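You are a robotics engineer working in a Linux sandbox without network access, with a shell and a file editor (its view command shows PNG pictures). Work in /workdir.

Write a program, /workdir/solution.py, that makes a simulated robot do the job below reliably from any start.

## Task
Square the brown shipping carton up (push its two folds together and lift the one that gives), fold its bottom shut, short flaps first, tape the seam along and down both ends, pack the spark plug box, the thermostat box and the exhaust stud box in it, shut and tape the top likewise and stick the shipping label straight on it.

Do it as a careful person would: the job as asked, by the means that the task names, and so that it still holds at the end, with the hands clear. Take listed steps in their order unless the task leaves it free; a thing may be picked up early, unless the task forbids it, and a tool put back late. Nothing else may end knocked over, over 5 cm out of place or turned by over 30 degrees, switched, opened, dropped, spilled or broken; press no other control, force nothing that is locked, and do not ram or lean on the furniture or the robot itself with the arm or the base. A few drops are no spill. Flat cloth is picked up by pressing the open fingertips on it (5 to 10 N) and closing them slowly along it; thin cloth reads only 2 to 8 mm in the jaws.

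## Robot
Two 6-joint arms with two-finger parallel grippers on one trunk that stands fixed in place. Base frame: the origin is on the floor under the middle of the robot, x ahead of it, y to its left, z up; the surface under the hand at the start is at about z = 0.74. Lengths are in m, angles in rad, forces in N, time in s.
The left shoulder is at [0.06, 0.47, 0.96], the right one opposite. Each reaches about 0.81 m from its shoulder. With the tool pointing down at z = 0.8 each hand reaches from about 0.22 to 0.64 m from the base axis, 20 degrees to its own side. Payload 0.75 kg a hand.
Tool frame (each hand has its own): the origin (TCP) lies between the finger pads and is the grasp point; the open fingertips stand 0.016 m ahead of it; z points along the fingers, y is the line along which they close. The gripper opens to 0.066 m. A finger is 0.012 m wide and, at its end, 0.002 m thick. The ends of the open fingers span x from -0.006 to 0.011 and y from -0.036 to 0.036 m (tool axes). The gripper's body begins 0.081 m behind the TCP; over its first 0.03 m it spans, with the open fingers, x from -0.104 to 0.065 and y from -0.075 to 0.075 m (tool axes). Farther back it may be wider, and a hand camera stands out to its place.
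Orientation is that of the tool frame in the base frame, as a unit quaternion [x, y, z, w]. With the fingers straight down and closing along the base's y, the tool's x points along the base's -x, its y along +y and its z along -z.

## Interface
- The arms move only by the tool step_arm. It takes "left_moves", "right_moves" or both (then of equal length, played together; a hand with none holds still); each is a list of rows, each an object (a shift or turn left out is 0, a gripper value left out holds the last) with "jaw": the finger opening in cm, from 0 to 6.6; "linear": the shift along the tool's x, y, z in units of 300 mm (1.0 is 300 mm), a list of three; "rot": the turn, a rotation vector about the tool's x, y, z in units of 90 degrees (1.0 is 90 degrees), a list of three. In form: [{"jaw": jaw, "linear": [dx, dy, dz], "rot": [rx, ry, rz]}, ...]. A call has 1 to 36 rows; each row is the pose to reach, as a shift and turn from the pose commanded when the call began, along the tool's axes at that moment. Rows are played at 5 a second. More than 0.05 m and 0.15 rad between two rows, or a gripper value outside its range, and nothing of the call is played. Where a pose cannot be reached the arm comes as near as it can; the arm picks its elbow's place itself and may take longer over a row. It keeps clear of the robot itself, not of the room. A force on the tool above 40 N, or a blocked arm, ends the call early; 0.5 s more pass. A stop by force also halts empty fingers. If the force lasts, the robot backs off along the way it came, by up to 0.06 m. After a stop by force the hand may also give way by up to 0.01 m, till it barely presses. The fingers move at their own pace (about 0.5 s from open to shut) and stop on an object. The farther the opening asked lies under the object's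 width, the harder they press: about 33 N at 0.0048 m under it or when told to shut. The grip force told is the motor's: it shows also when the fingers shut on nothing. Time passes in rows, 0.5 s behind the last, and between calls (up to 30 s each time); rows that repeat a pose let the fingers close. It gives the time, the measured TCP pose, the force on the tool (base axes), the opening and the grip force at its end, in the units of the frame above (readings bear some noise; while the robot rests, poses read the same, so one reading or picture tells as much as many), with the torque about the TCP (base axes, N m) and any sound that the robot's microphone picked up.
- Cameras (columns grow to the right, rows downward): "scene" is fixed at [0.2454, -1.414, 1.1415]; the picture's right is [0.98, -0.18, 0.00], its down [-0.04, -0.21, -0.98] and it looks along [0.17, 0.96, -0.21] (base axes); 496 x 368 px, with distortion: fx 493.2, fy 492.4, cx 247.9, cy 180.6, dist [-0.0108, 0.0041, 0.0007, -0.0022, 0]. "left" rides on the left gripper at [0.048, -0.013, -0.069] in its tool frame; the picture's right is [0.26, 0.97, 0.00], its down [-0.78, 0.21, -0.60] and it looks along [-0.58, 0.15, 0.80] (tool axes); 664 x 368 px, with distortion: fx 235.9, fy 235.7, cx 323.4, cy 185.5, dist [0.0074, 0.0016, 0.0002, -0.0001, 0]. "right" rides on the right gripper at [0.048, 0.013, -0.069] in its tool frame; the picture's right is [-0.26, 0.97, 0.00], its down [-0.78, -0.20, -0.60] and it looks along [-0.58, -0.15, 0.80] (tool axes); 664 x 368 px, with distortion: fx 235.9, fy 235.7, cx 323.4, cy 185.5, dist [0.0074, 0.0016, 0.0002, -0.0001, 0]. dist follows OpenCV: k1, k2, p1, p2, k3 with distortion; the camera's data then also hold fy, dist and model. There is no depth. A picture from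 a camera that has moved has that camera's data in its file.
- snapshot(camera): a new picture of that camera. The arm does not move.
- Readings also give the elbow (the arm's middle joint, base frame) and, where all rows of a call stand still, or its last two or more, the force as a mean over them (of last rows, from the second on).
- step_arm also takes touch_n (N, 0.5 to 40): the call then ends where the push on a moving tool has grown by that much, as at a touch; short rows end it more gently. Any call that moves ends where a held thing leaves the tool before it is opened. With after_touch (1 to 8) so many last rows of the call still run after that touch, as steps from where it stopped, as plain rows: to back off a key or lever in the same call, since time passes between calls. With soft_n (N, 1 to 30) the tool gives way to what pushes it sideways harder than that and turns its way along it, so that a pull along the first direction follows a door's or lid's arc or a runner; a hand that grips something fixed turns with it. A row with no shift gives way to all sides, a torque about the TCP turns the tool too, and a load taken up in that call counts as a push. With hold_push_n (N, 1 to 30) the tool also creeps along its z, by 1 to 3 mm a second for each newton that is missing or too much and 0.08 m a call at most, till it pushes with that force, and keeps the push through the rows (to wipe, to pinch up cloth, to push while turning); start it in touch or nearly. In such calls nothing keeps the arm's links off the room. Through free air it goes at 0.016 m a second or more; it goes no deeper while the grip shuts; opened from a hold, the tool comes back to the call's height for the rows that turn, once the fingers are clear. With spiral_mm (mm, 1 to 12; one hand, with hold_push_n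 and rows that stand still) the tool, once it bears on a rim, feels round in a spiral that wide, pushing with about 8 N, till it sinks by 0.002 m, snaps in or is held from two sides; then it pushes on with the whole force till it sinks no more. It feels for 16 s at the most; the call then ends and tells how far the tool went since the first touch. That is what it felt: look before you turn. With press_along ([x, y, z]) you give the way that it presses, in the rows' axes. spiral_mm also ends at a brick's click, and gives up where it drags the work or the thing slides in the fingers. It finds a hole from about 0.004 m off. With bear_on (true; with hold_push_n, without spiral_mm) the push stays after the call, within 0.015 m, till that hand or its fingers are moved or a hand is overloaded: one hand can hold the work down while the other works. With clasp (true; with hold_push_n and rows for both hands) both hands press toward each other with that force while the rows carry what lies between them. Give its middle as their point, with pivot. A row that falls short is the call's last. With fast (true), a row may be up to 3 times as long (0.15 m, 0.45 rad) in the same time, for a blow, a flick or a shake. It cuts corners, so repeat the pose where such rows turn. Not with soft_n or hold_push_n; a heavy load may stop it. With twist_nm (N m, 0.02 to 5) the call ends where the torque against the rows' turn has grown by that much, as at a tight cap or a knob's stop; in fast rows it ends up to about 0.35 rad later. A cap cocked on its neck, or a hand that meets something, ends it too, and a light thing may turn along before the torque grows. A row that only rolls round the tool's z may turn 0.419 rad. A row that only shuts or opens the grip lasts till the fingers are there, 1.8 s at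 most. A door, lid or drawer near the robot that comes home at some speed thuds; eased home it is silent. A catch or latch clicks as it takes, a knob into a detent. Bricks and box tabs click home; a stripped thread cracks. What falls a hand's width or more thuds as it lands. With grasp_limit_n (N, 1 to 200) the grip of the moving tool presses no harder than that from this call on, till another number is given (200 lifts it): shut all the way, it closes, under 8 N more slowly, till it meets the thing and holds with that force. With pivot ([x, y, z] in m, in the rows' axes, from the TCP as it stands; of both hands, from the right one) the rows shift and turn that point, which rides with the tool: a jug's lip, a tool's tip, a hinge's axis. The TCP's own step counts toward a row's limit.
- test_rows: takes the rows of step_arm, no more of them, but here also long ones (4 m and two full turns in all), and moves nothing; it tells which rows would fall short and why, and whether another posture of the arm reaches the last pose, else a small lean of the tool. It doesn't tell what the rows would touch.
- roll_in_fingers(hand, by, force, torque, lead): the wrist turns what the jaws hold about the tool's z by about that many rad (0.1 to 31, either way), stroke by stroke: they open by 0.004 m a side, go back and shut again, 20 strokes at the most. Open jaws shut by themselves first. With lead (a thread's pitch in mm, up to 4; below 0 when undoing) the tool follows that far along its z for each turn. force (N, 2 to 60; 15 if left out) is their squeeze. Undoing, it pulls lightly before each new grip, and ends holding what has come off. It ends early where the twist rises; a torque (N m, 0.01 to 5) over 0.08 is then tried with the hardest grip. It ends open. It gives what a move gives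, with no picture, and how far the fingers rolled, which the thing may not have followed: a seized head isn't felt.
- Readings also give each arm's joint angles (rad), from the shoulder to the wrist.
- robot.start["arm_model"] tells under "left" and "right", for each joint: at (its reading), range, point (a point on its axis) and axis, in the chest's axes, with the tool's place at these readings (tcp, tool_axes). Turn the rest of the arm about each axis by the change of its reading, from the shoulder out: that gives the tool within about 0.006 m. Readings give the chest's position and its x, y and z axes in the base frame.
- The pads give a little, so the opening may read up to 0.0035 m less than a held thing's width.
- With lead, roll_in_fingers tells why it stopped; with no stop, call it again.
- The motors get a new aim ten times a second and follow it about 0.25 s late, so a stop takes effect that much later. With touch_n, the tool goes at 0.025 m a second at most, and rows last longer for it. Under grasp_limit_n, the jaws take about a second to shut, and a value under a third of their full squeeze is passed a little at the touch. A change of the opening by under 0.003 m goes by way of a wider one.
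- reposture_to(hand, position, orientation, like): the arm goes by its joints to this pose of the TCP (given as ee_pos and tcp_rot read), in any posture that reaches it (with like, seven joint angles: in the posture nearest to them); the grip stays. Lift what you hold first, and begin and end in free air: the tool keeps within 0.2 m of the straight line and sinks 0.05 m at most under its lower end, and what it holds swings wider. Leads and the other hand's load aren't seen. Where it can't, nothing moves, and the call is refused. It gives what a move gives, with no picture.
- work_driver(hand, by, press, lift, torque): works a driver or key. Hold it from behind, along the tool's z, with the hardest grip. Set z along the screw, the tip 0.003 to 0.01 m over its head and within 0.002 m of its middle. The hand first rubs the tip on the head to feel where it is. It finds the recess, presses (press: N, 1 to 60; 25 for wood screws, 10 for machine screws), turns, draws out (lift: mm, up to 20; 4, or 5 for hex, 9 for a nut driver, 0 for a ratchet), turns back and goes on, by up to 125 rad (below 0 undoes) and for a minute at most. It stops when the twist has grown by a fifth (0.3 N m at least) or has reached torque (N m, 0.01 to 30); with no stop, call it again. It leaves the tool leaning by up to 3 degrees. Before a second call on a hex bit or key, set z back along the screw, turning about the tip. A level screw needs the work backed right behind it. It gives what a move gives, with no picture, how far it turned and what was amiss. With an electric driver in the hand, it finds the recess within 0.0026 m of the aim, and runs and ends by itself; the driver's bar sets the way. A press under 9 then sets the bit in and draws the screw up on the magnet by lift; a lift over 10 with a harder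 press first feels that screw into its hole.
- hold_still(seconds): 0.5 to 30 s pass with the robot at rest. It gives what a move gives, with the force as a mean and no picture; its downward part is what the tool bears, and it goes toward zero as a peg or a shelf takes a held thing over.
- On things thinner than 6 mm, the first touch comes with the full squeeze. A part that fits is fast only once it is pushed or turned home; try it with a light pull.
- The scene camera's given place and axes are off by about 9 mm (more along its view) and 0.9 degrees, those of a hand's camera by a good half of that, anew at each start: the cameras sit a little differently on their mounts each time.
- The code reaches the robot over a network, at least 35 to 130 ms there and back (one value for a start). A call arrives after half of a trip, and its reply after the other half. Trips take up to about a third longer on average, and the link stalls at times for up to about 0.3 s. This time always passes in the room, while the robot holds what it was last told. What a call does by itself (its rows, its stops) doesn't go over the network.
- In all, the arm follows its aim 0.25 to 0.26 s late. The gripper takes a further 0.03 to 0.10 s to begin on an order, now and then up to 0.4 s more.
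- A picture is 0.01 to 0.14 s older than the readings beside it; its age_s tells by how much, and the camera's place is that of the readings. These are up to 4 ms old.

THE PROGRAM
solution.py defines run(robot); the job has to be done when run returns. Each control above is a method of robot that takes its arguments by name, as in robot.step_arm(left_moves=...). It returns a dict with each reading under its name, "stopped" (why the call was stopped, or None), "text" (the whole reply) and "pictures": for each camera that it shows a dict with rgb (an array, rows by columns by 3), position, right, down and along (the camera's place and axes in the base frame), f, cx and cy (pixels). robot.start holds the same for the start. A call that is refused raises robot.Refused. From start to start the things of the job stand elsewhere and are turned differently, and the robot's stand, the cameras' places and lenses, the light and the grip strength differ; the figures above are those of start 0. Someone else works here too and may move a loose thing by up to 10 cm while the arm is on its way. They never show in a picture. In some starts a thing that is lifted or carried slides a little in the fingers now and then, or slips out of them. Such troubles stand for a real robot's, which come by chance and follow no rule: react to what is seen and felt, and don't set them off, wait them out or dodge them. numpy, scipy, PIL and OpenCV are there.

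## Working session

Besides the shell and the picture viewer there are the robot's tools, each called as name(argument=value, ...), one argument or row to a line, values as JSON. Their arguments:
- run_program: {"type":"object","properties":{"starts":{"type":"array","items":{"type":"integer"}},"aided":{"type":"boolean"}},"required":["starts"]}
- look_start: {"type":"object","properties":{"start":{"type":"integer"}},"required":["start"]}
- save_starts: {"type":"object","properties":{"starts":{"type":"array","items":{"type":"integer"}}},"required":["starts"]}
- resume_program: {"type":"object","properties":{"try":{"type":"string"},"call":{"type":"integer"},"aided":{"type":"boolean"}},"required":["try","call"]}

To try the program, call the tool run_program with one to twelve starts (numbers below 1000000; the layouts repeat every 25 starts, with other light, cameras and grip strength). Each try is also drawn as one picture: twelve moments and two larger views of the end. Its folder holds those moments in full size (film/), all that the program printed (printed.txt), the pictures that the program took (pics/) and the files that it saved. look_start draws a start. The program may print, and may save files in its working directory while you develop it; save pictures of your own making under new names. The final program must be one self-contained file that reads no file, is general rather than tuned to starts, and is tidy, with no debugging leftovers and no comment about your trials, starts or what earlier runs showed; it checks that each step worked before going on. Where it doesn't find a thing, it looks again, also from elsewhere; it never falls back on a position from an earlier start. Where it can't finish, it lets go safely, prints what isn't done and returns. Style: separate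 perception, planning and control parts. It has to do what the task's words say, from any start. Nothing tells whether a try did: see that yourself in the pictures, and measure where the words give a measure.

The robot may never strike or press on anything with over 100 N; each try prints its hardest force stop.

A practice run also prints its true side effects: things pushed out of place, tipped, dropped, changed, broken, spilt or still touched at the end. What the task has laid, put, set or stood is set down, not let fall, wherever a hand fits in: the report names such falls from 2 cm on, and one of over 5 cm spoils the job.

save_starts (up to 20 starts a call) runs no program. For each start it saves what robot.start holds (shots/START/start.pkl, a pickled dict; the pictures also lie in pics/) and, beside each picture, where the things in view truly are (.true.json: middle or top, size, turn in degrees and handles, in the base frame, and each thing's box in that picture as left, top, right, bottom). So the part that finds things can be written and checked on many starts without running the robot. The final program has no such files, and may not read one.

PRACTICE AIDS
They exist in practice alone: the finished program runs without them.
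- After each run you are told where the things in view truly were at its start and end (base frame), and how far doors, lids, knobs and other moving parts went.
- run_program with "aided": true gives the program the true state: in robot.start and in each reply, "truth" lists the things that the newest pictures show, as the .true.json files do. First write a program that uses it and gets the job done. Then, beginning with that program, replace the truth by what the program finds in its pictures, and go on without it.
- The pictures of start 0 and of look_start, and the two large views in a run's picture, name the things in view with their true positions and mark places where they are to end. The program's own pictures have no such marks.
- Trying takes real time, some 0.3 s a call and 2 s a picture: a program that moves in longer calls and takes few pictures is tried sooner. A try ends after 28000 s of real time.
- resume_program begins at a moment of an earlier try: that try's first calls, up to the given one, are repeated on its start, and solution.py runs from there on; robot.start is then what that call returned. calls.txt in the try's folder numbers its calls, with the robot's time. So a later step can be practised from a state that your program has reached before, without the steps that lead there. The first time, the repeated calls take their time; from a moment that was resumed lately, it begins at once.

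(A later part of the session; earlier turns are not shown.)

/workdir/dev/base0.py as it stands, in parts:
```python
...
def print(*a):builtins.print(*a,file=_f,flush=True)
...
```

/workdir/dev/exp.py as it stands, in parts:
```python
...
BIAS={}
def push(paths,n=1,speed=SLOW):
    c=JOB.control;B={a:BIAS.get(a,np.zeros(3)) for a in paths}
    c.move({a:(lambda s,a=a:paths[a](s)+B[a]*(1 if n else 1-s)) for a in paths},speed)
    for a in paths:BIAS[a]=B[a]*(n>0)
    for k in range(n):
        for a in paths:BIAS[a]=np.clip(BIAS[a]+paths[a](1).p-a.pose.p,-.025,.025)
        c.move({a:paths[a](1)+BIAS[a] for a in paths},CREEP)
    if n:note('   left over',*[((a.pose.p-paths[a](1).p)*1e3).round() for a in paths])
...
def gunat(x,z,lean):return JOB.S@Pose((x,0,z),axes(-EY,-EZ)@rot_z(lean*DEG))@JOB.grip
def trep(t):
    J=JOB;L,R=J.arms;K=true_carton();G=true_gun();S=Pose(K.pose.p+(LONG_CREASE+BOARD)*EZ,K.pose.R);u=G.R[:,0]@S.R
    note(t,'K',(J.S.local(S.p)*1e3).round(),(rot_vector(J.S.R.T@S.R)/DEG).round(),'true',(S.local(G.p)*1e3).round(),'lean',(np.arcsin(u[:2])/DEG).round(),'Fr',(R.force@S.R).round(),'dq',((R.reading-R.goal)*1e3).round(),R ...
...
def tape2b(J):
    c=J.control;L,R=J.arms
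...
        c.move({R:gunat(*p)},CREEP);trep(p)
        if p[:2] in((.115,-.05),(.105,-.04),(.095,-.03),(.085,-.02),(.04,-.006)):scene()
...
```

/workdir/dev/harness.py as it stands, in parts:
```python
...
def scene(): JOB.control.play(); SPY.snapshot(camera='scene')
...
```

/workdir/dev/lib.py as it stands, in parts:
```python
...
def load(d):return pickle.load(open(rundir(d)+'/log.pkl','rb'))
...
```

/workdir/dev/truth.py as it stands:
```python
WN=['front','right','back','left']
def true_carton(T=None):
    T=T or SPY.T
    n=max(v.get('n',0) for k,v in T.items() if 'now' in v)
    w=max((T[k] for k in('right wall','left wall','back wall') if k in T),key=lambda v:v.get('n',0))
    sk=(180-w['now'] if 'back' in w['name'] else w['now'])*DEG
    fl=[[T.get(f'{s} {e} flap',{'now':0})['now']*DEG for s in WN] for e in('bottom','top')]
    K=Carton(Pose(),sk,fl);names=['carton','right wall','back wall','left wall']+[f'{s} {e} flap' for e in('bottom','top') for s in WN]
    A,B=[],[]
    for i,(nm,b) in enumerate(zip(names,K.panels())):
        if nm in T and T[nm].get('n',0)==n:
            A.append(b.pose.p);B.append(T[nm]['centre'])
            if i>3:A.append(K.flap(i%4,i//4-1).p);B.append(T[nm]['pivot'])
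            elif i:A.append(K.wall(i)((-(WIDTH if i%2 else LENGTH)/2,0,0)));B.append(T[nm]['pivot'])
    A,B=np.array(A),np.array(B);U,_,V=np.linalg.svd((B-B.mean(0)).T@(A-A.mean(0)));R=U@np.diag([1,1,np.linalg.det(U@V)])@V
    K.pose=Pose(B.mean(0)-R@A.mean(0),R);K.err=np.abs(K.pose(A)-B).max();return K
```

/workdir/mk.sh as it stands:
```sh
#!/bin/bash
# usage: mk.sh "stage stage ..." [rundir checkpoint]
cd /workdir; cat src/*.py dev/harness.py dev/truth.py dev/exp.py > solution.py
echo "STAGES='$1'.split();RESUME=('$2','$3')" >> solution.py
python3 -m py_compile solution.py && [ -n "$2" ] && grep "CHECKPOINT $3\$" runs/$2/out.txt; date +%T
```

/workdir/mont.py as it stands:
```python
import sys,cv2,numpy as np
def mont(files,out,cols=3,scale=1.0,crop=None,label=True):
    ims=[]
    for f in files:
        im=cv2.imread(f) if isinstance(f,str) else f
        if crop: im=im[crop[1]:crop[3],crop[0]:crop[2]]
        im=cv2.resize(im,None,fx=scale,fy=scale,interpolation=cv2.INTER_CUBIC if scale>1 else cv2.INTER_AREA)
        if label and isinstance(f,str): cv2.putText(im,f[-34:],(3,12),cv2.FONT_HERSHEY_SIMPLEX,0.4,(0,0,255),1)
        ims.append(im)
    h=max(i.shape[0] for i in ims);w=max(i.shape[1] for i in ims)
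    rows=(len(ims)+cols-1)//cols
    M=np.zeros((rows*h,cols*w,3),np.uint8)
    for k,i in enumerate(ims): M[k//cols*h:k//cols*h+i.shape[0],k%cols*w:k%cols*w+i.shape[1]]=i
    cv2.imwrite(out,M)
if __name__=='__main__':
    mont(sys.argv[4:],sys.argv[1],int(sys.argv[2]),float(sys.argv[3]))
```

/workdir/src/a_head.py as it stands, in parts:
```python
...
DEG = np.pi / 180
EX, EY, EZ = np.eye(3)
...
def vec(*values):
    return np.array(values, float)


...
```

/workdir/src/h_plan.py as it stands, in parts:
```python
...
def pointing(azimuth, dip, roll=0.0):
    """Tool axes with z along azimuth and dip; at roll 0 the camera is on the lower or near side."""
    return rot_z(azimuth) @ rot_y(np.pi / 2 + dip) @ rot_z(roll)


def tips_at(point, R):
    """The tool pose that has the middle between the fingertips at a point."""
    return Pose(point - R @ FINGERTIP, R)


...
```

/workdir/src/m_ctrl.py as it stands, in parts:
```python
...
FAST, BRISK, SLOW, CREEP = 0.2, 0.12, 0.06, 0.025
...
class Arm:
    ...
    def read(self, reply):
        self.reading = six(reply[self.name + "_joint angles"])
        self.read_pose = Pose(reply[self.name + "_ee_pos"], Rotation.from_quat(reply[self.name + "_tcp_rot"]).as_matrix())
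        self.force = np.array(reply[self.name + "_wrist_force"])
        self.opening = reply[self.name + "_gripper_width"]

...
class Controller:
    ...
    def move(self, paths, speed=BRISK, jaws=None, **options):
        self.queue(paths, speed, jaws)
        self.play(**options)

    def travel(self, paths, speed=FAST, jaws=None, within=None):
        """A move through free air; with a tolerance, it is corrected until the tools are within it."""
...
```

```bash
cd /workdir && cat dev/exp.py
```

```text
def wall():
    return SPY.T['right wall']['now'] if SPY.T['right wall']['n']>=SPY.T['left wall']['n'] else SPY.T['left wall']['now']
def gunrep(t):
    R=JOB.right;g=SPY.T['red tape gun'];P=R.pose@GRIP.inverse()
    note(t,'fresh' if g['n']==SPY.n else 'old','c',(P.local(g['centre'])*1e3).round(),'h',(P.local(g['handles'][0])*1e3).round(),g['yaw'],g['tilt'],'w',R.opening,'F',R.force,'dq',((R.reading-R.goal)*1e3).round())
    for k,v in SPY.T.items():
        if 'tape' in k and k!='red tape gun' and v['n']==SPY.n:note(v)
GRIP=tips_at(vec(-.19,.035,-.022),pointing(0,90*DEG))
def gunpick(J):
    c=J.control;L,R=J.arms;G=on_table(.404,-.486,10*DEG,.029)@Pose((.1425,-.053,0));J.G=G
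    c.travel({R:Swing(G@GRIP+.1*EZ)},jaws={R:.045})
    c.travel({R:G@GRIP},SLOW,within=.001);gunrep('at');c.look(R)
    c.grip({R:0});gunrep('shut')
    c.move({R:R.aim+.02*EZ},CREEP);gunrep('2cm')
    c.move({R:R.aim+.15*EZ},SLOW);scene();c.look(R);gunrep('up');SPY.hold_still(seconds=4);gunrep('later')
def gunlay(J):
    c=J.control;L,R=J.arms;S=on_table(.42,-.17,0,.0122)
    def gun(x,z,lean):return S@Pose((x,0,z),axes(-EY,-EZ)@rot_z(lean*DEG))@GRIP
    c.queue({R:R.aim+.12*EZ});c.travel({R:Swing(gun(.08,.06,20))},BRISK,within=.002);scene();gunrep('vertical')
    c.travel({L:Swing(tips_at(vec(.42,-.03,.79),pointing(-85*DEG,45*DEG)))});c.look(L)
    c.move({L:tips_at(vec(.42,-.06,.746),pointing(-85*DEG,45*DEG))},SLOW);st('',L)
    for z in(.025,.012,.005):c.move({R:gun(.08,z,20)},CREEP);gunrep(z)
    scene();c.look(L)
    for x in(.07,.05,.02,-.02,-.06):c.move({R:gun(x,.005,20)},CREEP);gunrep(x);angles()
    scene();c.look(L);gunrep('')
    for z in(.02,.04,.07):c.move({R:gun(x,z,20)},CREEP);gunrep(z)
    scene();c.look(L);gunrep('');angles()

def sq5(J):
    c=J.control;L,R=J.arms;C=J.C=J.calibration.carton;az=C.yaw;K=vec(-.001,0,.016);W=.055
    sg=np.sign(pointing(az+np.pi,1,90*DEG)[2,1]);up=vec(.004,sg*(W/2+.001),.016);lo=vec(.004,-sg*W/2,.016)
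    def right(p,dip=69,pt=lo):
        RR=pointing(az+np.pi,dip*DEG,90*DEG);return Pose(C(p)-RR@pt,RR)
    def left(p,dip=67):
        RL=pointing(az,dip*DEG);return Pose(C(p)-RL@K,RL)
    def rep(t):note(t,(C.local(L.pose(K))*1e3).round(1),(C.local(R.pose(lo))*1e3).round(1),(C.local(R.pose(up))*1e3).round(),*[(a.force@C.R).round() for a in J.arms],'wall',wall(),(C.local(SPY.T['carton']['centre'])*1e3).round(),SPY.T['carton']['yaw'])
    H=FLAT_HALF
    c.travel({L:Swing(left((-H-.012,0,.1))),R:Swing(right((H+.014,0,.12)))},jaws={L:0.06,R:W})
    c.travel({L:left((-H-.012,0,.015)),R:right((H+.014,0,.015))},BRISK,within=.001)
    c.move({L:left((-H-.010,0,.001)),R:right((H+.014,0,-.003))},CREEP);rep('table')
    zl,zr=C.local(L.pose(K))[2],C.local(R.pose(lo))[2]+.008
    c.move({L:left((-H-.002,0,zl-.0005))},CREEP)
    c.travel({R:right((H+.007,0,zr))},CREEP,within=.0007);rep('ready')
    c.move({R:right((H-.004,0,zr))},CREEP);rep('touch')
    for d,z in ((10,2),(15,5),(20,8),(25,10)):
        c.move({R:right((H-d*1e-3,0,zr+z*1e-3))},CREEP);rep(d)
        if wall()>4:break
    if wall()<=4:raise Failure('shut')
    piv=vec(FLAT_HALF-WIDTH,0,BOARD)
    def notch(a):return piv+WIDTH*vec(np.cos(a*DEG),0,np.sin(a*DEG))+vec(np.interp(a,[6,30,60,90],[-d*1e-3,-.008,-.003,0]),0,np.interp(a,[6,30,60],[-.001,-.003,-.006]))
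    def arc(a):return right(notch(a),np.interp(a,[6,60],[69,55]))
    A=vec(6,20,45,75,94)
    for a,b in zip(A,A[1:]):
        c.move({R:lambda s:arc(a+s*(b-a)),L:left((-H-.002,0,zl+np.interp(b,[6,45,100],[-.0005,.002,.003])),np.interp(b,[6,45,100],[67,47,41]))},SLOW);rep('arc %.0f'%b)
def over5(J):
    c=J.control;L,R=J.arms;C=J.C;az=C.yaw;K=vec(-.001,0,.016);W=.055;piv=vec(FLAT_HALF-WIDTH,0,BOARD)
    sg=np.sign(pointing(az+np.pi,1,90*DEG)[2,1]);up=vec(.004,sg*(W/2+.001),.016);lo=vec(.004,-sg*W/2,.016)
    def right(p,dip=69,pt=lo):
        RR=pointing(az+np.pi,dip*DEG,90*DEG);return Pose(C(p)-RR@pt,RR)
    def rep(t):note(t,(C.local(R.pose(lo))*1e3).round(1),(C.local(R.pose(up))*1e3).round(),((R.pose.p-R.aim.p)@C.R*1e3).round(),(R.force@C.R).round(),'wall',wall(),(C.local(SPY.T['carton']['centre'])*1e3).round(),SPY.T['carton']['yaw'])
    def top(a,press,shift=0):return right(piv+WIDTH*vec(np.cos(a*DEG),0,np.sin(a*DEG))+vec(shift-W,0,BOARD-press),np.interp(a,[94,110],[92,100]),up)
    p=C.local(R.aim(lo))
    c.move({R:lambda s:right(p,55+s*31)},SLOW);rep('land')
    c.move({R:top(94,.015)},CREEP);rep('press');scene()
    c.move({L:L.aim-.1*L.aim.R[:,2]},SLOW);rep('left off')
    A=vec(94,110,130,110,90,70);S=[0,0,.02,.02,.02,.02];Pr=[.015,.015,.008,.004,.002,0]
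    for k in range(5):c.move({R:lambda s:top(*[np.interp(k+s,range(6),X) for X in(A,Pr,S)])},SLOW);rep(A[k+1])
    c.move({R:R.aim+.06*EZ},SLOW);rep('up')
    scene();SPY.hold_still(seconds=5);angles()
def clasp_hand(K,k,u,v,tau,gap,flip=1):
    sg=1 if k==3 else -1;W=K.wall(k)
    R=K.pose.R@axes(vec(sg*np.cos(tau),-np.sin(tau),0),x=-EY*flip)
    return Pose(W((u*-sg,-BOARD-gap-.005*abs(R[:,0]@W.R[:,1]),v))-R@vec(.004,0,.016),R)
def krep(t):
    K=true_carton();note(t,K.pose.p.round(3),'rv',(rot_vector(K.pose.R)/DEG).round(),'skew %.0f'%(K.skew/DEG),(K.flaps/DEG).round().astype(int).tolist(),*[x for a in JOB.arms for x in(a.name[0],((a.pose.p-a.aim.p)*1e3).round(),a.force.round())])
def stand1(J):
    c=J.control;L,R=J.arms;K0=true_carton();WK={L:3,R:1};U={L:-.018,R:.032}
    c.travel({a:Swing(clasp_hand(K0,WK[a],U[a],0,30*DEG,.07)+.08*EZ) for a in J.arms},jaws={L:.06,R:.06})
    c.travel({a:clasp_hand(K0,WK[a],U[a],0,30*DEG,.012) for a in J.arms},BRISK,within=.002);K0=true_carton();krep('near')
    for g in(-.003,-.009,-.015):c.move({a:clasp_hand(K0,WK[a],U[a],0,30*DEG,g) for a in J.arms},CREEP);krep('clasp')
    scene();c.look(L);c.look(R)
    P0=K0.pose;P1=on_table(.41,-.08,-90*DEG,.127)
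    def at(s):
        K=Carton(P0.toward(P1,s),K0.skew);low=min(b.corners[:,2].min() for b in K.panels())
        K.pose=K.pose+(TABLE+.02-low)*EZ;return K
    c.move({a:a.aim+.02*EZ for a in J.arms},SLOW);krep('lift')
    for k in range(3):
        c.move({a:(lambda s,a=a:clasp_hand(at((k+s)/3),WK[a],U[a],0,30*DEG*(1-(k+s)/3),-.015)) for a in J.arms},BRISK);krep('turn');scene()
    c.move({a:a.aim-.02*EZ for a in J.arms},CREEP);krep('down')
    c.move({a:a.aim-.04*a.aim.R[:,2] for a in J.arms},SLOW);krep('free');scene()
def guntest(J):
    global GRIP
    c=J.control;L,R=J.arms
    c.travel({a:a.aim+.05*EZ for a in J.arms});J.rest(L,R)
    for x,z,d in ((-.176,-.023,70),(-.172,-.023,63),(-.184,-.025,85)):
        c.travel({R:Swing(Pose((.42,-.49,1.0),pointing(0,100*DEG)))},jaws={R:.04});c.look(R);g=SPY.T['red tape gun']
        G=on_table(*g['centre'][:2],g['yaw']*DEG,.029)@Pose((.1425,-.053,0));GRIP=tips_at(vec(x,.035,z),pointing(0,d*DEG))
        P=G@GRIP;note(x,z,d)
        c.travel({R:P-.06*P.R[:,2]});c.travel({R:P},SLOW,within=.001);c.grip({R:0});gunrep('shut')
        c.move({R:R.aim+.12*EZ},SLOW);scene();c.look(R);gunrep('up');SPY.hold_still(seconds=6);gunrep('later')
        c.move({R:P},SLOW);c.grip({R:.04});gunrep('back');c.move({R:P-.06*P.R[:,2]})
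def pinch(K,k,end,x,depth,slant,angle):
    F=K.flap(k,end,angle);R=axes(vec(np.sin(slant),0,-np.cos(slant)),x=EX)
    return F@tips_at(vec(x,-BOARD/2,FLAP-depth),R)
def stand2(J):
    c=J.control;L,R=J.arms;K0=true_carton()
    def hold(K,a):return pinch(K,2,0,-.02,.03,48*DEG,a*DEG)
    P=hold(K0,-12)
    c.travel({R:Swing(P-.06*P.R[:,2]+.06*EZ),L:Swing(rest_pose(L.chain))},jaws={R:.04})
    c.queue({R:P-.06*P.R[:,2]-.005*EZ});c.travel({R:P},SLOW,within=.002);krep('near');scene()
    c.grip({R:0});krep('pinched');note(R.opening)
    P0=K0.pose;P1=on_table(.37,-.035,-86*DEG,.127)
    def at(s):
        K=Carton(P0.toward(P1,s),K0.skew);low=min(b.corners[:,2].min() for b in K.panels())
        K.pose=K.pose+(TABLE+.012*min(1,s*2)-low)*EZ;return hold(K,-12*max(0,1-4*s))
    for k in range(2):c.move({R:lambda s:at((k+s)/2)},BRISK);krep('turn');scene()
    c.move({R:R.aim-.013*EZ},CREEP);krep('down')
    c.grip({R:.04});c.move({R:R.aim-.08*R.aim.R[:,2]});krep('free');scene()
def short1(J):
    c=J.control;L,R=J.arms;K0=true_carton();WK={L:3,R:1};J.K=K0
    def hand(a,ang,r=.06,gap=0,dip=50,y=0):
        K=Carton(K0.pose@Pose(R=rot_z(np.interp(ang,[0,70],[0,-.32*(np.pi/2-K0.skew)]))),np.interp(ang,[0,70],[K0.skew,np.pi/2]));W=K.wall(WK[a])
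        return Pose(K.flap(WK[a],0,ang*DEG)((y,-BOARD-.005-gap,r))-pointing(heading(W.R[:,1]),dip*DEG)@FINGERTIP,pointing(heading(W.R[:,1]),dip*DEG))
    dip=lambda ang:np.interp(ang,[0,90,120],[35,50,55])
    c.travel({a:Swing(hand(a,0,gap=.04,dip=35)+.02*EZ) for a in J.arms},jaws={L:.06,R:.06})
    c.travel({a:hand(a,0,gap=.008,dip=35) for a in J.arms},SLOW,within=.002)
    A=[0,30,60,90,20,115,30]
    for p,q in zip(A,A[1:]):
        c.move({a:(lambda s,a=a:hand(a,p+s*(q-p),dip=dip(p+s*(q-p)))) for a in J.arms},SLOW);krep(q)
        if q in(90,20,115):scene()
    scene();c.look(L);c.look(R)
def short2(J):
    c=J.control;L,R=J.arms;K0=true_carton();WK={L:3,R:1}
    def hand(a,ang,gap=0):
        K=Carton(K0.pose@Pose(R=rot_z(np.interp(ang,[0,70],[0,-.25*(np.pi/2-K0.skew)]))),np.interp(ang,[0,70],[K0.skew,np.pi/2]));W=K.wall(WK[a])
        r=np.interp(ang,[0,45,90,150],[.055,.055,.04,.034]);dip=np.interp(ang,[0,90,130],[45,70,85])
        RR=pointing(heading(W.R[:,1]),dip*DEG,-a.chain.side*90*DEG)
        return Pose(K.flap(WK[a],0,ang*DEG)((0,-BOARD-.002-gap,r))-RR@FINGERTIP,RR)
    c.travel({a:Swing(hand(a,0,gap=.05)+.04*EZ) for a in J.arms},jaws={L:.002,R:.002})
    c.travel({a:hand(a,0,gap=.01) for a in J.arms},SLOW,within=.002)
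    A=[0,90,158,70]
    for p,q in zip(A,A[1:]):
        try:push({a:(lambda s,a=a:hand(a,p+s*(q-p))) for a in J.arms},2 if q>p else 0);krep(q)
        except Blocked:krep('blocked');break
        if q==90:K0=true_carton()
        if q in(130,70):scene()
    c.move({a:a.aim-.1*a.aim.R[:,2] for a in J.arms});scene();krep('end')
def long1(J):
    c=J.control;L,R=J.arms;K=true_carton();WK={L:0,R:2}
    def hand(a,ang,gap=0):
        F=K.flap(WK[a],0,ang*DEG);W=K.wall(WK[a])
        RR=pointing(heading(W.R[:,0])+np.interp(ang,[0,70],[25,10] if a is L else [0,-10])*DEG,48*DEG,-a.chain.side*90*DEG)
        return Pose(F((0,-BOARD-.005-gap,.058))-RR@FINGERTIP,RR)
    c.travel({a:Swing(hand(a,0,gap=.02)+.045*EZ) for a in J.arms},jaws={L:.002,R:.002})
    c.travel({a:hand(a,0,gap=.012) for a in J.arms},SLOW,within=.002)
    A=[0,10,20,30,45,70,96,20]
    for p,q in zip(A,A[1:]):
        c.move({a:(lambda s,a=a:hand(a,p+s*(q-p))) for a in J.arms},SLOW);krep(q)
        if q in(20,88):scene()

BIAS={}
def push(paths,n=1,speed=SLOW):
    c=JOB.control;B={a:BIAS.get(a,np.zeros(3)) for a in paths}
    c.move({a:(lambda s,a=a:paths[a](s)+B[a]*(1 if n else 1-s)) for a in paths},speed)
    for a in paths:BIAS[a]=B[a]*(n>0)
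    for k in range(n):
        for a in paths:BIAS[a]=np.clip(BIAS[a]+paths[a](1).p-a.pose.p,-.025,.025)
        c.move({a:paths[a](1)+BIAS[a] for a in paths},CREEP)
    if n:note('   left over',*[((a.pose.p-paths[a](1).p)*1e3).round() for a in paths])
def shift1(J):
    c=J.control;L,R=J.arms;K0=true_carton()
    def hold(K):return pinch(K,0,0,0,.025,-30*DEG,0)
    P=hold(K0);P1=on_table(.385,-.10,-60*DEG,.128)
    c.travel({R:Swing(P+.05*EZ),L:Swing(rest_pose(L.chain))},jaws={R:.04})
    c.travel({R:P},SLOW,within=.002);c.grip({R:0})
    c.move({R:lambda s:hold(Carton(K0.pose.toward(P1,s),K0.skew))});c.grip({R:.04});c.move({R:R.aim+.05*EZ});scene();krep('shifted');J.K=Carton(P1)
def long2(J):
    c=J.control;L,R=J.arms;K=true_carton() if SPY.t>100 else J.K;WK={L:2,R:0};az=K.pose.yaw
    def hand(a,ang,gap=0):
        F=K.flap(WK[a],0,ang*DEG)
        RR=pointing(az-np.interp(ang,[0,70],[22,10])*DEG,40*DEG,-90*DEG) if a is L else pointing(az+90*DEG,60*DEG)
        return Pose(F((0,-BOARD-.005-gap,.058))-RR@FINGERTIP,RR)
    c.travel({a:Swing(hand(a,0,gap=.025)+.045*EZ) for a in J.arms},jaws={L:.002,R:.066})
    c.travel({a:hand(a,0,gap=.012) for a in J.arms},SLOW,within=.002)
    A=[0,15,45,70,100,20]
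    for p,q in zip(A,A[1:]):
        c.move({a:(lambda s,a=a:hand(a,p+s*(q-p))) for a in J.arms},SLOW);krep(q)
        if q in(15,100):scene()
    c.travel({a:a.aim+.05*EZ for a in J.arms});J.rest(L,R)
GRIP=tips_at(vec(-.172,.035,-.023),pointing(0,57*DEG))
def gunpick2(J):
    c=J.control;L,R=J.arms
    c.travel({R:Swing(Pose((.42,-.49,1.0),pointing(0,100*DEG)))},jaws={R:.04});c.look(R);g=SPY.T['red tape gun']
    G=J.G=on_table(*g['centre'][:2],g['yaw']*DEG,.029)@Pose((.1425,-.053,0));P=G@GRIP
    c.travel({R:R.chain.solve(Pose(P.p+vec(-.01,0,.09),pointing(G.yaw,40*DEG)),-1)});st('repostured',R);c.travel({R:P-.05*P.R[:,2]});c.travel({R:P},SLOW,within=.001);c.grip({R:0});gunrep('shut')
    c.move({R:R.aim+.05*EZ},SLOW);gunrep('up');c.move({R:vec(-10,-15,140,30,-22,20)*DEG});gunrep('via');scene()
    c.move({R:Swing(on_table(.50,-.27,-70*DEG,.20)@Pose(R=axes(-EY,-EZ)@rot_z(10*DEG))@GRIP)});scene();gunrep('vertical')
def tape1(J):
    c=J.control;L,R=J.arms;K=true_carton() if SPY.t>100 else J.K;az=K.pose.yaw;S=Pose(K.pose.p+(LONG_CREASE+BOARD)*EZ,rot_z(az))
    def gun(x,z,lean):return S@Pose((x,0,z),axes(-EY,-EZ)@rot_z(lean*DEG))@GRIP
    def left(x,z):return S@Pose(vec(x,0,z)-pointing(0,42*DEG)@vec(.011,0,.016),pointing(0,42*DEG))
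    def rep(t):
        krep(t);note('     roller',(S.local((R.pose@GRIP.inverse()).p)*1e3).round(1),[k for k in SPY.T if 'tape' in k][1:])
    c.travel({L:Swing(left(-.01,.08))},jaws={L:.066});c.travel({L:left(-.01,.055)},SLOW,within=.002)
    c.move({L:left(-.01,-.012)},SLOW);rep('held');scene()
    c.travel({R:gun(.145,-.05,10)},within=.002);rep('near');scene();c.look(L);gunrep('')
    for p in((.126,-.05,10),(.121,-.05,10),(.121,-.03,10),(.121,-.007,10),(.116,.003,10),(.105,.007,10),(.08,.007,10),(.05,.007,10)):
        c.move({R:gun(*p)},CREEP);rep(p)
        if p[:2] in((.121,-.007),(.05,.007)):scene();c.look(L)
    c.move({R:gun(-.02,.007,12),L:left(-.085,-.010)},CREEP);rep('slide');scene();c.look(L);gunrep('')
def true_gun():
    R=JOB.right;g=SPY.T['red tape gun'];P=R.pose@JOB.grip.inverse()
    c,h=np.array(g['centre']),np.array(g['handles'][0]);a=P.R@unit((.0934,.017,0));b=unit(c-h)
    RR=rot(np.cross(a,b))@P.R;return Pose((c+h)/2-RR@vec(-.1425-.0467,.053-.0085,0),RR)
def gunat(x,z,lean):return JOB.S@Pose((x,0,z),axes(-EY,-EZ)@rot_z(lean*DEG))@JOB.grip
def trep(t):
    J=JOB;L,R=J.arms;K=true_carton();G=true_gun();S=Pose(K.pose.p+(LONG_CREASE+BOARD)*EZ,K.pose.R);u=G.R[:,0]@S.R
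    note(t,'K',(J.S.local(S.p)*1e3).round(),(rot_vector(J.S.R.T@S.R)/DEG).round(),'true',(S.local(G.p)*1e3).round(),'lean',(np.arcsin(u[:2])/DEG).round(),'Fr',(R.force@S.R).round(),'dq',((R.reading-R.goal)*1e3).round(),R.opening,'Fl',L.force.round()[2])
def tape2(J):
    c=J.control;L,R=J.arms;K=true_carton() if SPY.t>100 else J.K;az=K.pose.yaw;S=J.S=Pose(K.pose.p+(LONG_CREASE+BOARD)*EZ,rot_z(az));J.grip=GRIP
    def left(x,z):return S@Pose(vec(x,0,z)-pointing(0,42*DEG)@vec(.011,0,.016),pointing(0,42*DEG))
    c.travel({L:Swing(left(-.03,.08))},jaws={L:.066});c.travel({L:left(-.03,.055)},SLOW,within=.002)
    c.move({L:left(-.03,0)},SLOW);c.grip({L:.04});push({L:lambda s:left(-.03,-.003)},3);trep('held')
    c.travel({R:gunat(.15,-.05,10)},within=.002);scene();trep('near')
    if SPY.t>100:J.grip=true_gun().inverse()@R.pose
def tape2b(J):
    c=J.control;L,R=J.arms
    c.travel({R:gunat(.135,-.06,6)},SLOW,within=.002);trep('ready')
    for p in((.115,-.06,6),(.115,-.05,6),(.105,-.05,6),(.105,-.04,6),(.095,-.04,6),(.095,-.03,6),(.085,-.03,6),(.085,-.02,6),(.09,-.005,6),(.1,.008,6),(.08,-.006,8),(.04,-.006,10)):
        c.move({R:gunat(*p)},CREEP);trep(p)
        if p[:2] in((.115,-.05),(.105,-.04),(.095,-.03),(.085,-.02),(.04,-.006)):scene()
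def tape3(J):
    c=J.control;L,R=J.arms
    c.move({L:L.aim+.04*EZ},SLOW);c.move({L:L.aim-.16*J.S.R[:,0]});J.rest(L)
    for p in((0,-.006,15),(-.04,-.006,25),(-.08,-.006,35)):c.move({R:gunat(*p)},SLOW);trep(p);scene()
def tape4(J):
    c=J.control;L,R=J.arms
    for p in((-.108,-.006,44),(-.128,-.005,48),(-.122,-.02,48),(-.12,-.05,48),(-.12,-.05,35),(-.125,-.05,25),(-.16,-.05,25)):
        c.move({R:gunat(*p)},CREEP*1.5);trep(p)
        if p[1]<-.01:scene()
```

```bash
cd /workdir && cat show.py zoom.py zs.sh dev/lib.py; ls runs; cat runs/033_start14/out.txt | tail -50
```

```text
import sys,glob,os,re,cv2,numpy as np
from mont import mont
# show.py [run|-] [regex of pics] [cols] [scale] ; prints out.txt if first arg ends with '+'
a=sys.argv[1:]+[None]*5
d=a[0].rstrip('+') if a[0] else '-'
d=sorted(glob.glob('runs/*'))[-1] if d in('-','') else sorted(glob.glob('runs/'+d+'*'))[0]
if a[0] and a[0].endswith('+'):print(d);print(''.join(l[:230].rstrip('\n')+'\n' for l in open(d+'/out.txt')))
fs=[f for f in sorted(glob.glob(d+'/pics/*.png')+glob.glob(d+'/film/*.png')) if re.search(a[1] or 'pics',f)]
if a[4]:fs=eval('fs['+a[4]+']')
ims=[]
for f in fs:
    im=cv2.imread(f);im=(255*(im/255.)**.8).astype(np.uint8);cv2.putText(im,os.path.basename(f)[:-4],(3,16),0,.6,(0,0,255),2);ims.append(im)
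if ims:mont(ims,'v/a.png',int(a[2] or 4),float(a[3] or .7))
print(len(ims),'pics');os.system('date +%T')
import sys,glob,cv2,numpy as np
from mont import mont
# zoom.py run scale cols name:x,y,w,h ...
d=sorted(glob.glob('runs/'+(sys.argv[1] if sys.argv[1]!='-' else '')+'*'))[-1];ims=[];box=None
for a in sys.argv[4:]:
    n,_,b=a.partition(':');box=eval(b) if b else box;x,y,w,h=box
    im=cv2.imread(glob.glob(f'{d}/pics/{n}*.png')[0])[y:y+h,x:x+w];im=(255*(im/255.)**.75).astype(np.uint8)
    im=cv2.resize(im,None,fx=float(sys.argv[2]),fy=float(sys.argv[2]),interpolation=cv2.INTER_CUBIC);cv2.putText(im,n,(3,16),0,.6,(0,0,255),2);ims.append(im)
mont(ims,'v/a.png',int(sys.argv[3]),1)
# zs.sh box scale cols : zoom all scene pics of the last run
d=$(ls -d runs/* | tail -1); python3 zoom.py - $2 $3 $(ls $d/pics/*scene.png | xargs -n1 basename | cut -d_ -f1 | sed "1s/\$/:$1/")
import pickle,glob,sys,os,time
sys.path.insert(0,'/workdir')
from mont import mont
exec(compile(''.join(open(f).read() for f in sorted(glob.glob('/workdir/src/*.py'))),'/workdir/solution.py','exec'))
np.set_printoptions(precision=4,suppress=True,linewidth=220)
def note(*a):print(*a)
START=pickle.load(open('/workdir/shots/0/start.pkl','rb'))
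CH={h:Chain(h,START) for h in('left','right')};LC,RC=CH['left'],CH['right']
def rundir(d):return sorted(glob.glob(f'/workdir/runs/{d}*'))[0] if not os.path.isdir(f'/workdir/runs/{d}') else f'/workdir/runs/{d}'
def load(d):return pickle.load(open(rundir(d)+'/log.pkl','rb'))
def truth(r):return {x['name'].replace('brown shipping ','').replace('carton ',''):x for x in r.get('truth',[])}
class Fixed:
    white=None;name='scene'
    def __init__(s,p):
        U,_,V=np.linalg.svd(np.c_[p['right'],p['down'],p['along']]);s.P=Pose(p['position'],U@V);s.white=vec(0.03,-.15)
    def camera(s,r,e=None):return s.P
def views(d,scene=False):
    L=load(d);ch={h:Chain(h,START) for h in CH};o=[];T={}
    for h in ch:ch[h].errors=L[-1]['errors'][h];ch[h].white=L[-1]['white'][h]
    for e in L:
        T={**T,**{k:dict(x,n=e['n']) for k,x in truth(e['r']).items()}}
        for h,p in e['r']['pictures'].items():
            if h=='scene' and not scene:continue
            v=View(p,Fixed(p),None) if h=='scene' else View(p,ch[h],six(e['state'][h+'_joint angles']))
            v.n=e['n'];v.T=T;v.state=e['state'];v.raw=p['rgb'];v.chains=ch;o.append(v)
    return o
def img(v,s=1,g=.8):return cv2.resize((255*(v.raw[...,::-1]/255.)**g).astype(np.uint8),None,fx=s,fy=s,interpolation=cv2.INTER_CUBIC)
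def draw(im,v,P,col=(0,0,255),closed=True,pose=None):
    s=im.shape[1]/v.size[0];cv2.polylines(im,[np.round(np.clip((v.project(P,pose)+.5)*s-.5,-1e4,1e4)*16).astype(np.int32)],closed,col,1,cv2.LINE_AA,4)
def drawblock(im,v,b,col=(0,0,255)):
    c=b.corners
    for f in([0,1,3,2],[4,5,7,6],[0,1,5,4],[2,3,7,6]):draw(im,v,c[f],col)
exec(open('/workdir/dev/truth.py').read())
def feas(ch,poses):
    o=[]
    for b in(1,-1):
        Q=[ch.solve(p,b) for p in poses]
        if any(q is None for q in Q):o.append('%d: fail %s'%(b,''.join('x' if q is None else '.' for q in Q)));continue
        Q=np.array(Q);sp=[np.linalg.norm(ch.links(q)[1]-ch.shoulder) for q in Q]
        o.append('%d: span %.2f-%.2f '%(b,min(sp),max(sp))+' '.join('%d..%d'%(a,c) for a,c in zip(Q.min(0)[3:]/DEG,Q.max(0)[3:]/DEG))+' jump %d'%(np.abs(np.diff(Q,axis=0)).max()/DEG if len(Q)>1 else 0))
    return ' | '.join(o)
def steps(d):
    T={}
    for e in load(d):
        T={**T,**{k:dict(x,n=e['n']) for k,x in truth(e['r']).items()}};e['T']=T
        e['tool']={h:CH[h].tool(six(e['state'][h+'_joint angles'])+e['errors'][h][:6]) for h in CH}
        yield e
003_start10
004_start16
004_start20
004_start7
005_start17
006_start14
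007_start14
008_start14
009_start14
010_start14
011_start14
012_start14
013_start14
014_start14
015_start14
016_start14
017_start14
018_start14
019_start14
020_start14
021_start14
022_start14
023_start14
024_start14
025_start14
026_start14
027_start14
028_start14
029_start14
030_start14
031_start14
032_start14
033_start14
[158 261s] ready K [-0 -1 0] [-0 0 0] true [137 -2 -60] lean [6 -1] Fr [-4 18 -3] dq [-4 -4 1 42 -7 -43] 0.0218 Fl 11.0
[159 263s] (0.115, -0.06, 6) K [-0 -1 0] [-0 0 0] true [124 1 -60] lean [7 0] Fr [4 -11 -4] dq [-7 -2 2 -25 -4 5] 0.0218 Fl 12.0
[160 265s] (0.115, -0.05, 6) K [-0 -1 0] [-0 0 0] true [123 -0 -52] lean [7 -0] Fr [3 3 -14] dq [-5 2 6 -38 -2 17] 0.0218 Fl 11.0
[162 266s] (0.105, -0.05, 6) K [-0 -1 -0] [-0 0 0] true [125 0 -51] lean [10 -0] Fr [9 -13 -7] dq [-16 0 4 -17 -3 -30] 0.0218 Fl 11.0
[163 268s] !! heard rip
[163 268s] (0.105, -0.04, 6) K [-0 -1 -0] [-0 0 0] true [124 0 -43] lean [10 -0] Fr [5 2 -15] dq [-12 1 9 -39 -1 -1] 0.0218 Fl 12.0
[165 269s] !! heard rip
[165 269s] (0.095, -0.04, 6) K [-0 -1 -0] [-0 0 0] true [124 -2 -42] lean [12 -1] Fr [10 -15 -10] dq [-20 -2 7 -28 -1 -24] 0.0218 Fl 11.0
[166 270s] (0.095, -0.03, 6) K [-0 -1 -0] [-0 0 0] true [123 -0 -34] lean [11 -1] Fr [7 2 -16] dq [-15 3 7 -44 -5 -2] 0.0218 Fl 11.0
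[168 271s] (0.085, -0.03, 6) K [-6 -0 -0] [0 0 1] true [123 -5 -33] lean [13 -1] Fr [11 -14 -9] dq [-21 -4 8 -18 -3 -38] 0.0222 Fl 11.0
[169 272s] (0.085, -0.02, 6) K [-6 -0 -0] [0 0 1] true [124 -2 -25] lean [13 -1] Fr [5 3 -16] dq [-17 0 13 -48 3 0] 0.0222 Fl 12.0
[171 274s] !! heard rip
[171 274s] (0.09, -0.005, 6) K [-7 0 -0] [-0 0 1] true [123 -4 -10] lean [12 -1] Fr [3 4 -15] dq [-11 1 11 -37 2 -5] 0.0222 Fl 10.0
[172 276s] (0.1, 0.008, 6) K [-7 0 -0] [-0 0 1] true [116 -5 6] lean [8 -1] Fr [2 3 -13] dq [-5 -4 10 -24 7 16] 0.0218 Fl 11.0
[173 278s] !! heard rip
[173 278s] (0.08, -0.006, 8) K [-7 0 -0] [-0 0 1] true [120 -1 1] lean [15 -0] Fr [6 1 7] dq [-21 -15 5 -37 6 -29] 0.0218 Fl 11.0
[174 281s] (0.04, -0.006, 10) K [-17 -0 -0] [-0 0 1] true [118 -1 2] lean [26 -1] Fr [15 -12 -7] dq [-19 -6 3 -33 -6 -42] 0.025 Fl 11.0
[175 281s] cpu 0.2
[176 282s] CHECKPOINT tape2b
[177 284s] !! heard snap
[180 292s] (0, -0.006, 15) K [-140 -3 0] [-0 0 3] true [139 -9 -12] lean [14 -3] Fr [10 -12 -10] dq [-3 -0 5 -8 7 21] 0.0218 Fl -7.0
[182 294s] (-0.04, -0.006, 25) K [-167 -3 0] [0 0 2] true [125 -4 -13] lean [24 -2] Fr [14 -12 -9] dq [-5 -0 7 -3 12 32] 0.0218 Fl -5.0
[184 296s] (-0.08, -0.006, 35) K [-204 10 0] [-0 -0 0] true [124 -14 -14] lean [34 -2] Fr [19 -12 -10] dq [-6 1 1 2 6 19] 0.0218 Fl -4.0
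[185 296s] cpu 0.1
[186 297s] CHECKPOINT tape3
[187 300s] (-0.108, -0.006, 44) K [-228 21 1] [0 -1 -1] true [122 -21 -15] lean [43 -1] Fr [25 -13 -9] dq [-8 -2 13 -7 9 24] 0.0218 Fl -3.0
[188 302s] (-0.128, -0.005, 48) K [-249 29 0] [-0 0 -5] true [126 -21 -13] lean [47 1] Fr [31 -13 -8] dq [-7 1 9 -1 9 28] 0.0218 Fl -3.0
[189 304s] (-0.122, -0.02, 48) K [-250 29 0] [0 0 -5] true [127 -22 -17] lean [46 2] Fr [-33 15 -0] dq [0 -25 12 -3 11 22] 0.0218 Fl -2.0
[191 306s] (-0.12, -0.05, 48) K [-251 29 0] [-0 0 -5] true [150 -16 -38] lean [51 2] Fr [-0 -0 8] dq [-9 -9 8 -29 1 -11] 0.0218 Fl -2.0
[193 309s] (-0.12, -0.05, 35) K [-257 31 0] [0 0 -6] true [139 -18 -46] lean [34 3] Fr [-24 12 -3] dq [1 -21 12 -17 16 26] 0.0218 Fl -1.0
[195 311s] (-0.125, -0.05, 25) K [-257 31 0] [0 0 -6] true [132 -19 -49] lean [24 2] Fr [-22 11 -4] dq [0 -16 7 -13 15 21] 0.0218 Fl -1.0
[197 313s] (-0.16, -0.05, 25) K [-287 42 0] [-0 0 -10] true [137 -19 -55] lean [25 3] Fr [25 -9 -8] dq [-4 3 7 -21 7 28] 0.0218 Fl -1.0
[198 313s] cpu 0.1
[199 314s] CHECKPOINT tape4
```

```bash
cd /workdir && ls runs/030_start14/pics runs/031_start14/pics | head -60; python3 - <<'E'
import json,glob
for f in glob.glob('shots/14/pics/*scene*.true.json'):
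    for t in json.load(open(f)): print(t)
E
```

```text
runs/030_start14/pics:
166_right.json
166_right.png
179_scene.json
179_scene.png
181_scene.json
181_scene.png
187_scene.json
187_scene.png
192_scene.json
192_scene.png
193_left.json
193_left.png
198_scene.json
198_scene.png
199_left.json
199_left.png
204_scene.json
204_scene.png
205_left.json
205_left.png
207_scene.json
207_scene.png
208_left.json
208_left.png

runs/031_start14/pics:
202_scene.json
202_scene.png
210_scene.json
210_scene.png
213_scene.json
213_scene.png
217_scene.json
217_scene.png
218_left.json
218_left.png
227_scene.json
227_scene.png
232_scene.json
232_scene.png
234_scene.json
234_scene.png
236_scene.json
236_scene.png
238_scene.json
238_scene.png
240_scene.json
240_scene.png
time_s
things
```

View /workdir/start0/pics/000_scene.png

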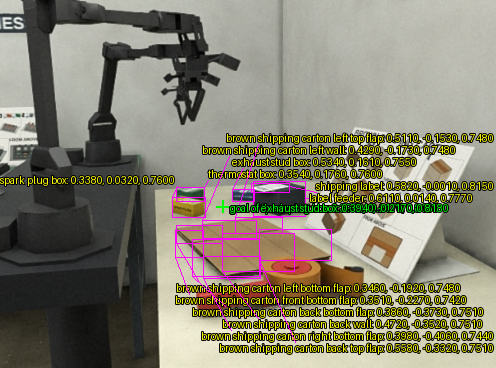

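```bash
cd /workdir && python3 zoom.py 030 2.2 2 166:150,30,400,300 193:130,30,400,300 && cp v/a.png v/b.png; ls runs/033_start14/pics; python3 zoom.py 033 5 2 $(ls runs/033_start14/pics/*scene.png | sed -n '4,5p' | xargs -n1 basename | cut -d_ -f1 | sed "1s/\$/:150,70,170,140/")
```

```text
206_scene.json
206_scene.png
209_scene.json
209_scene.png
212_scene.json
212_scene.png
215_scene.json
215_scene.png
220_scene.json
220_scene.png
226_scene.json
226_scene.png
228_scene.json
228_scene.png
230_scene.json
230_scene.png
235_scene.json
235_scene.png
237_scene.json
237_scene.png
239_scene.json
239_scene.png
241_scene.json
241_scene.png
243_scene.json
243_scene.png
```

View /workdir/v/b.png

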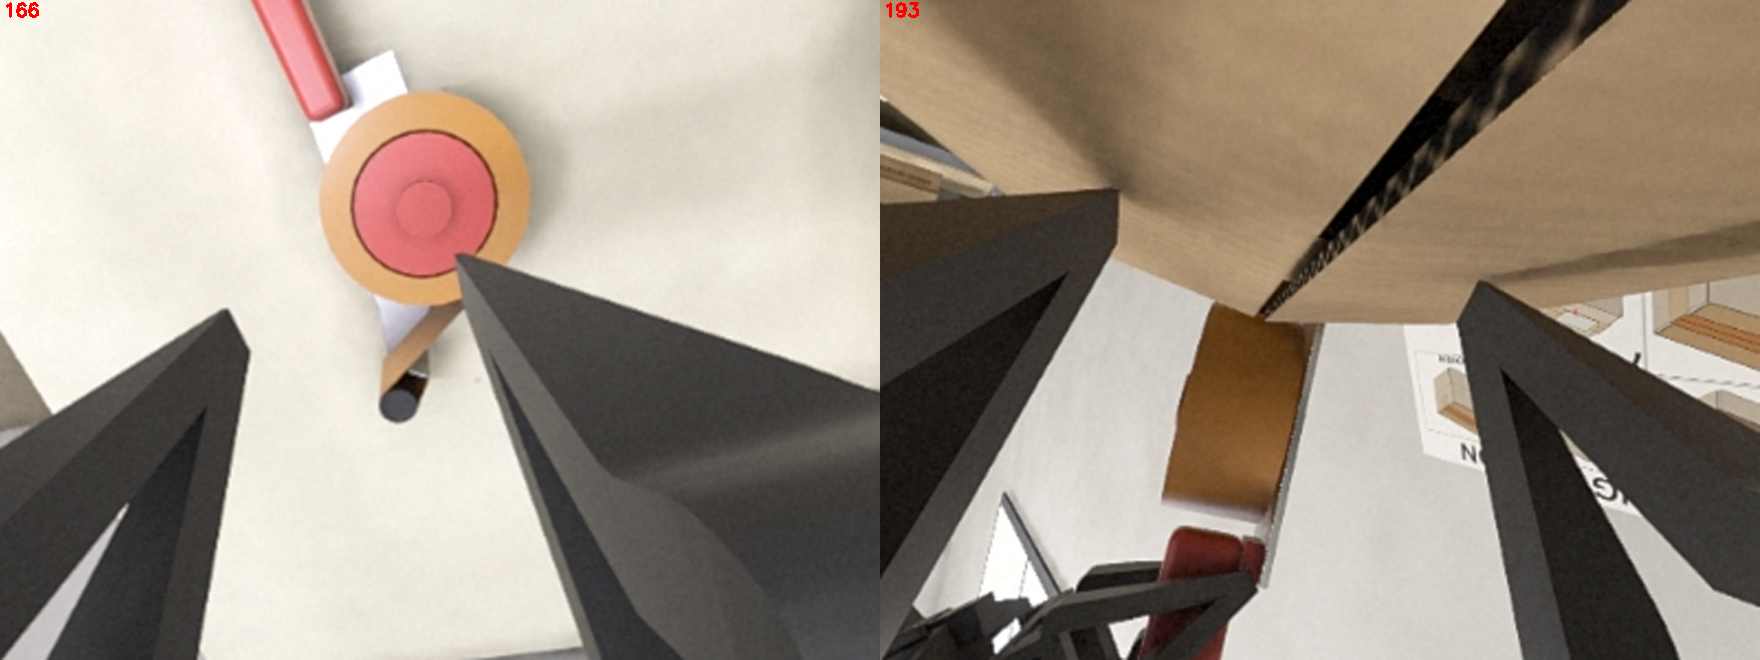

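View /workdir/v/a.png

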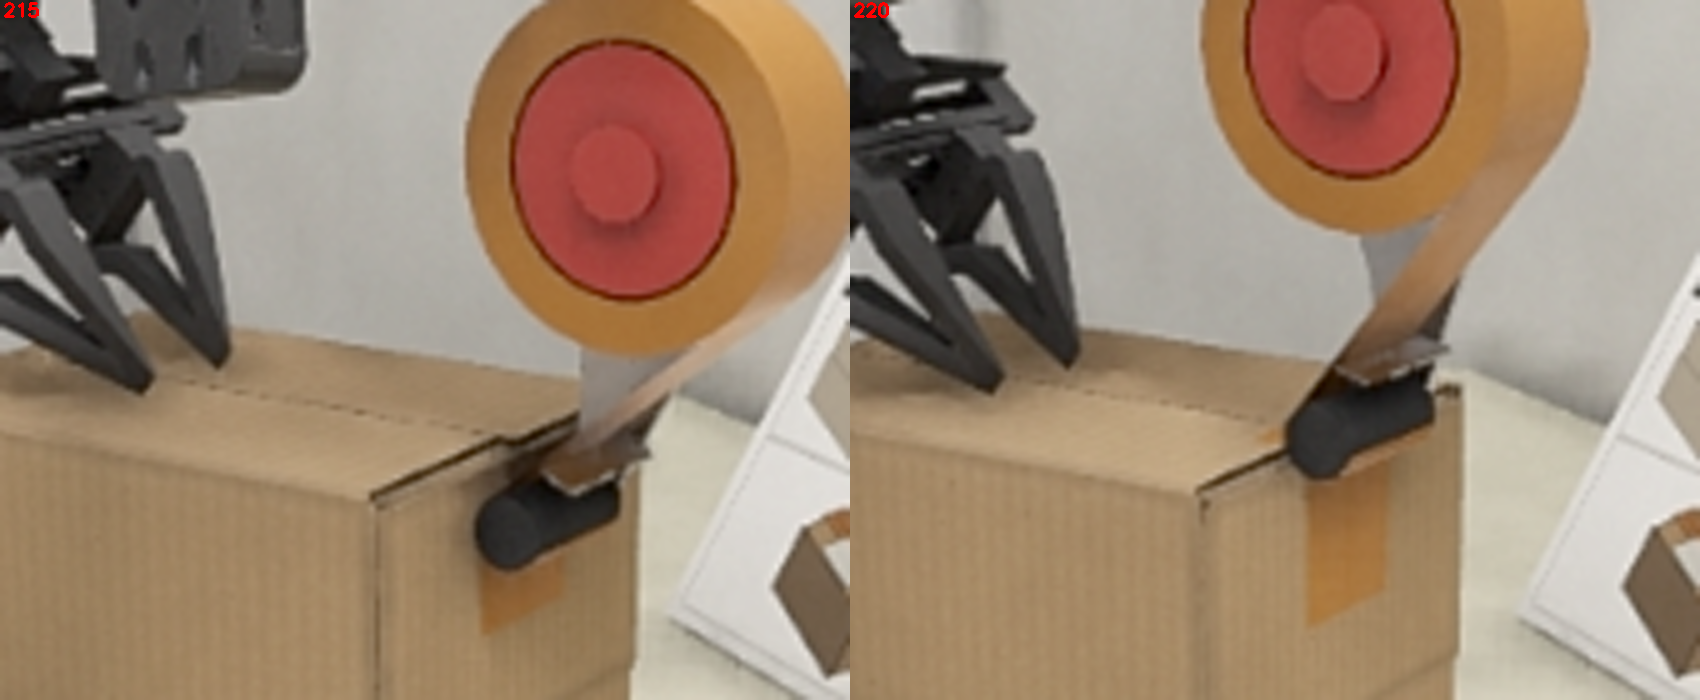

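```bash
cd /workdir && python3 - <<'E'
s=open('dev/exp.py').read()
s=s[:s.index('def tape2b')]
s+='''def tape2b(J):
    c=J.control;L,R=J.arms
    c.travel({R:gunat(.135,-.062,6)},SLOW,within=.002);trep('ready')
    for p in((.100,-.062,4),(.100,-.03,4),(.100,-.003,4),(.105,.012,6),(.100,.018,6),(.088,.016,8),(.085,-.005,10),(.04,-.006,10)):
        c.move({R:gunat(*p)},CREEP);trep(p)
        if p[:2] in((.088,.016),(.04,-.006)):scene()
def tape3(J):
    c=J.control;L,R=J.arms;S=J.S
    def left(z):RR=pointing(-40*DEG,45*DEG,90*DEG);return S@tips_at(vec(-.03,.062,z),RR)
    c.move({L:L.aim+.03*EZ},SLOW);c.move({L:left(.03)},jaws={L:.002});c.travel({L:left(.015)},within=.002);BIAS.clear();push({L:lambda s:left(.015-.018*s)},3);trep('side');scene()
    for p in((0,-.006,15),(-.04,-.006,25),(-.09,-.006,42)):c.move({R:gunat(*p)},SLOW);trep(p)
    scene()
def tape4(J):
    c=J.control;L,R=J.arms
    for p in((-.112,-.004,48),(-.124,.0,49),(-.118,-.014,50),(-.102,-.02,52),(-.102,-.04,52),(-.102,-.06,52)):
        c.move({R:gunat(*p)},CREEP);trep(p)
        if p[1]<-.03:scene()
def tape5(J):
    c=J.control;L,R=J.arms
    for p in((-.102,-.06,45),(-.102,-.06,38),(-.105,-.06,30),(-.11,-.065,22),(-.135,-.065,22),(-.16,-.065,22)):
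        c.move({R:gunat(*p)},CREEP);trep(p);scene()
'''
open('dev/exp.py','w').write(s)
E
./mk.sh "gunpick2 tape2 tape2b tape3 tape4 tape5" 032_start14 tape2; Q=1 python3 dev/dry.py | tail -32
```

```text
[157 259s] CHECKPOINT tape2
23:30:37

158 [59 30 88  5 14 -7] [ 33 -11 123 146 -12  31]
159 [59 30 88  5 14 -7] [ 38 -10 123 136 -14  45]
160 [59 30 88  5 14 -7] [ 38 -12 118 149 -19  31]
161 [59 30 88  5 14 -7] [ 38 -14 114 155 -24  25]
162 [59 30 88  5 14 -7] [ 39 -14 112 154 -28  24]
163 [59 30 88  5 14 -7] [ 40 -14 110 154 -29  25]
164 [59 30 88  5 14 -7] [ 45 -13 110 146 -32  33]
166 [59 30 88  5 14 -7] [ 47 -11 112 137 -31  41]
167 [59 30 88  5 14 -7] [ 55  -8 109 130 -36  51]
170 [59 28 86  4 19 -5] [ 55  -8 109 130 -36  51]
171 [  43   40   59   43   61 -163] [ 55  -8 109 130 -36  51]
172 [  43   41   61   44   60 -165] [ 55  -8 109 130 -36  51]
173 [  43   42   63   45   58 -167] [ 55  -8 109 130 -36  51]
174 [  43   42   63   45   58 -167] [ 55  -8 109 130 -36  51]
175 [  43   42   63   45   58 -167] [ 55  -8 109 130 -36  51]
176 [  43   42   63   45   58 -167] [ 55  -8 109 130 -36  51]
178 [  43   42   63   45   58 -167] [ 65  -2 103 123 -46  57]
179 [  43   42   63   45   58 -167] [ 75  10  90 118 -60  56]
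180 [  43   42   63   45   58 -167] [ 85  31  64 113 -78  44]
183 [  43   42   63   45   58 -167] [ 88  42  49 111 -84  36]
184 [  43   42   63   45   58 -167] [ 89  46  40 111 -87  32]
185 [  43   42   63   45   58 -167] [ 89  46  45 110 -86  35]
186 [  43   42   63   45   58 -167] [ 88  43  51 109 -84  37]
187 [  43   42   63   45   58 -167] [ 88  44  54 109 -83  40]
189 [  43   42   63   45   58 -167] [ 88  45  56 109 -82  43]
192 [  43   42   63   45   58 -167] [ 87  38  64 111 -78  49]
194 [  43   42   63   45   58 -167] [ 85  32  72 113 -73  55]
196 [  43   42   63   45   58 -167] [ 83  25  79 115 -67  61]
198 [  43   42   63   45   58 -167] [ 80  20  86 116 -60  67]
200 [  43   42   63   45   58 -167] [ 82  23  80 117 -63  66]
202 [  43   42   63   45   58 -167] [ 84  28  74 118 -65  64]
```

```bash
cd /workdir && sed -i 's/pointing(-40\*DEG,45\*DEG,90\*DEG)/pointing(-40*DEG,45*DEG,-90*DEG)/' dev/exp.py && ./mk.sh "gunpick2 tape2 tape2b tape3 tape4 tape5" 032_start14 tape2; python3 dev/dry.py | tail -3
```

```text
[157 259s] CHECKPOINT tape2
23:30:45
67s] cpu 0.1
[204 67s] CHECKPOINT tape5
```

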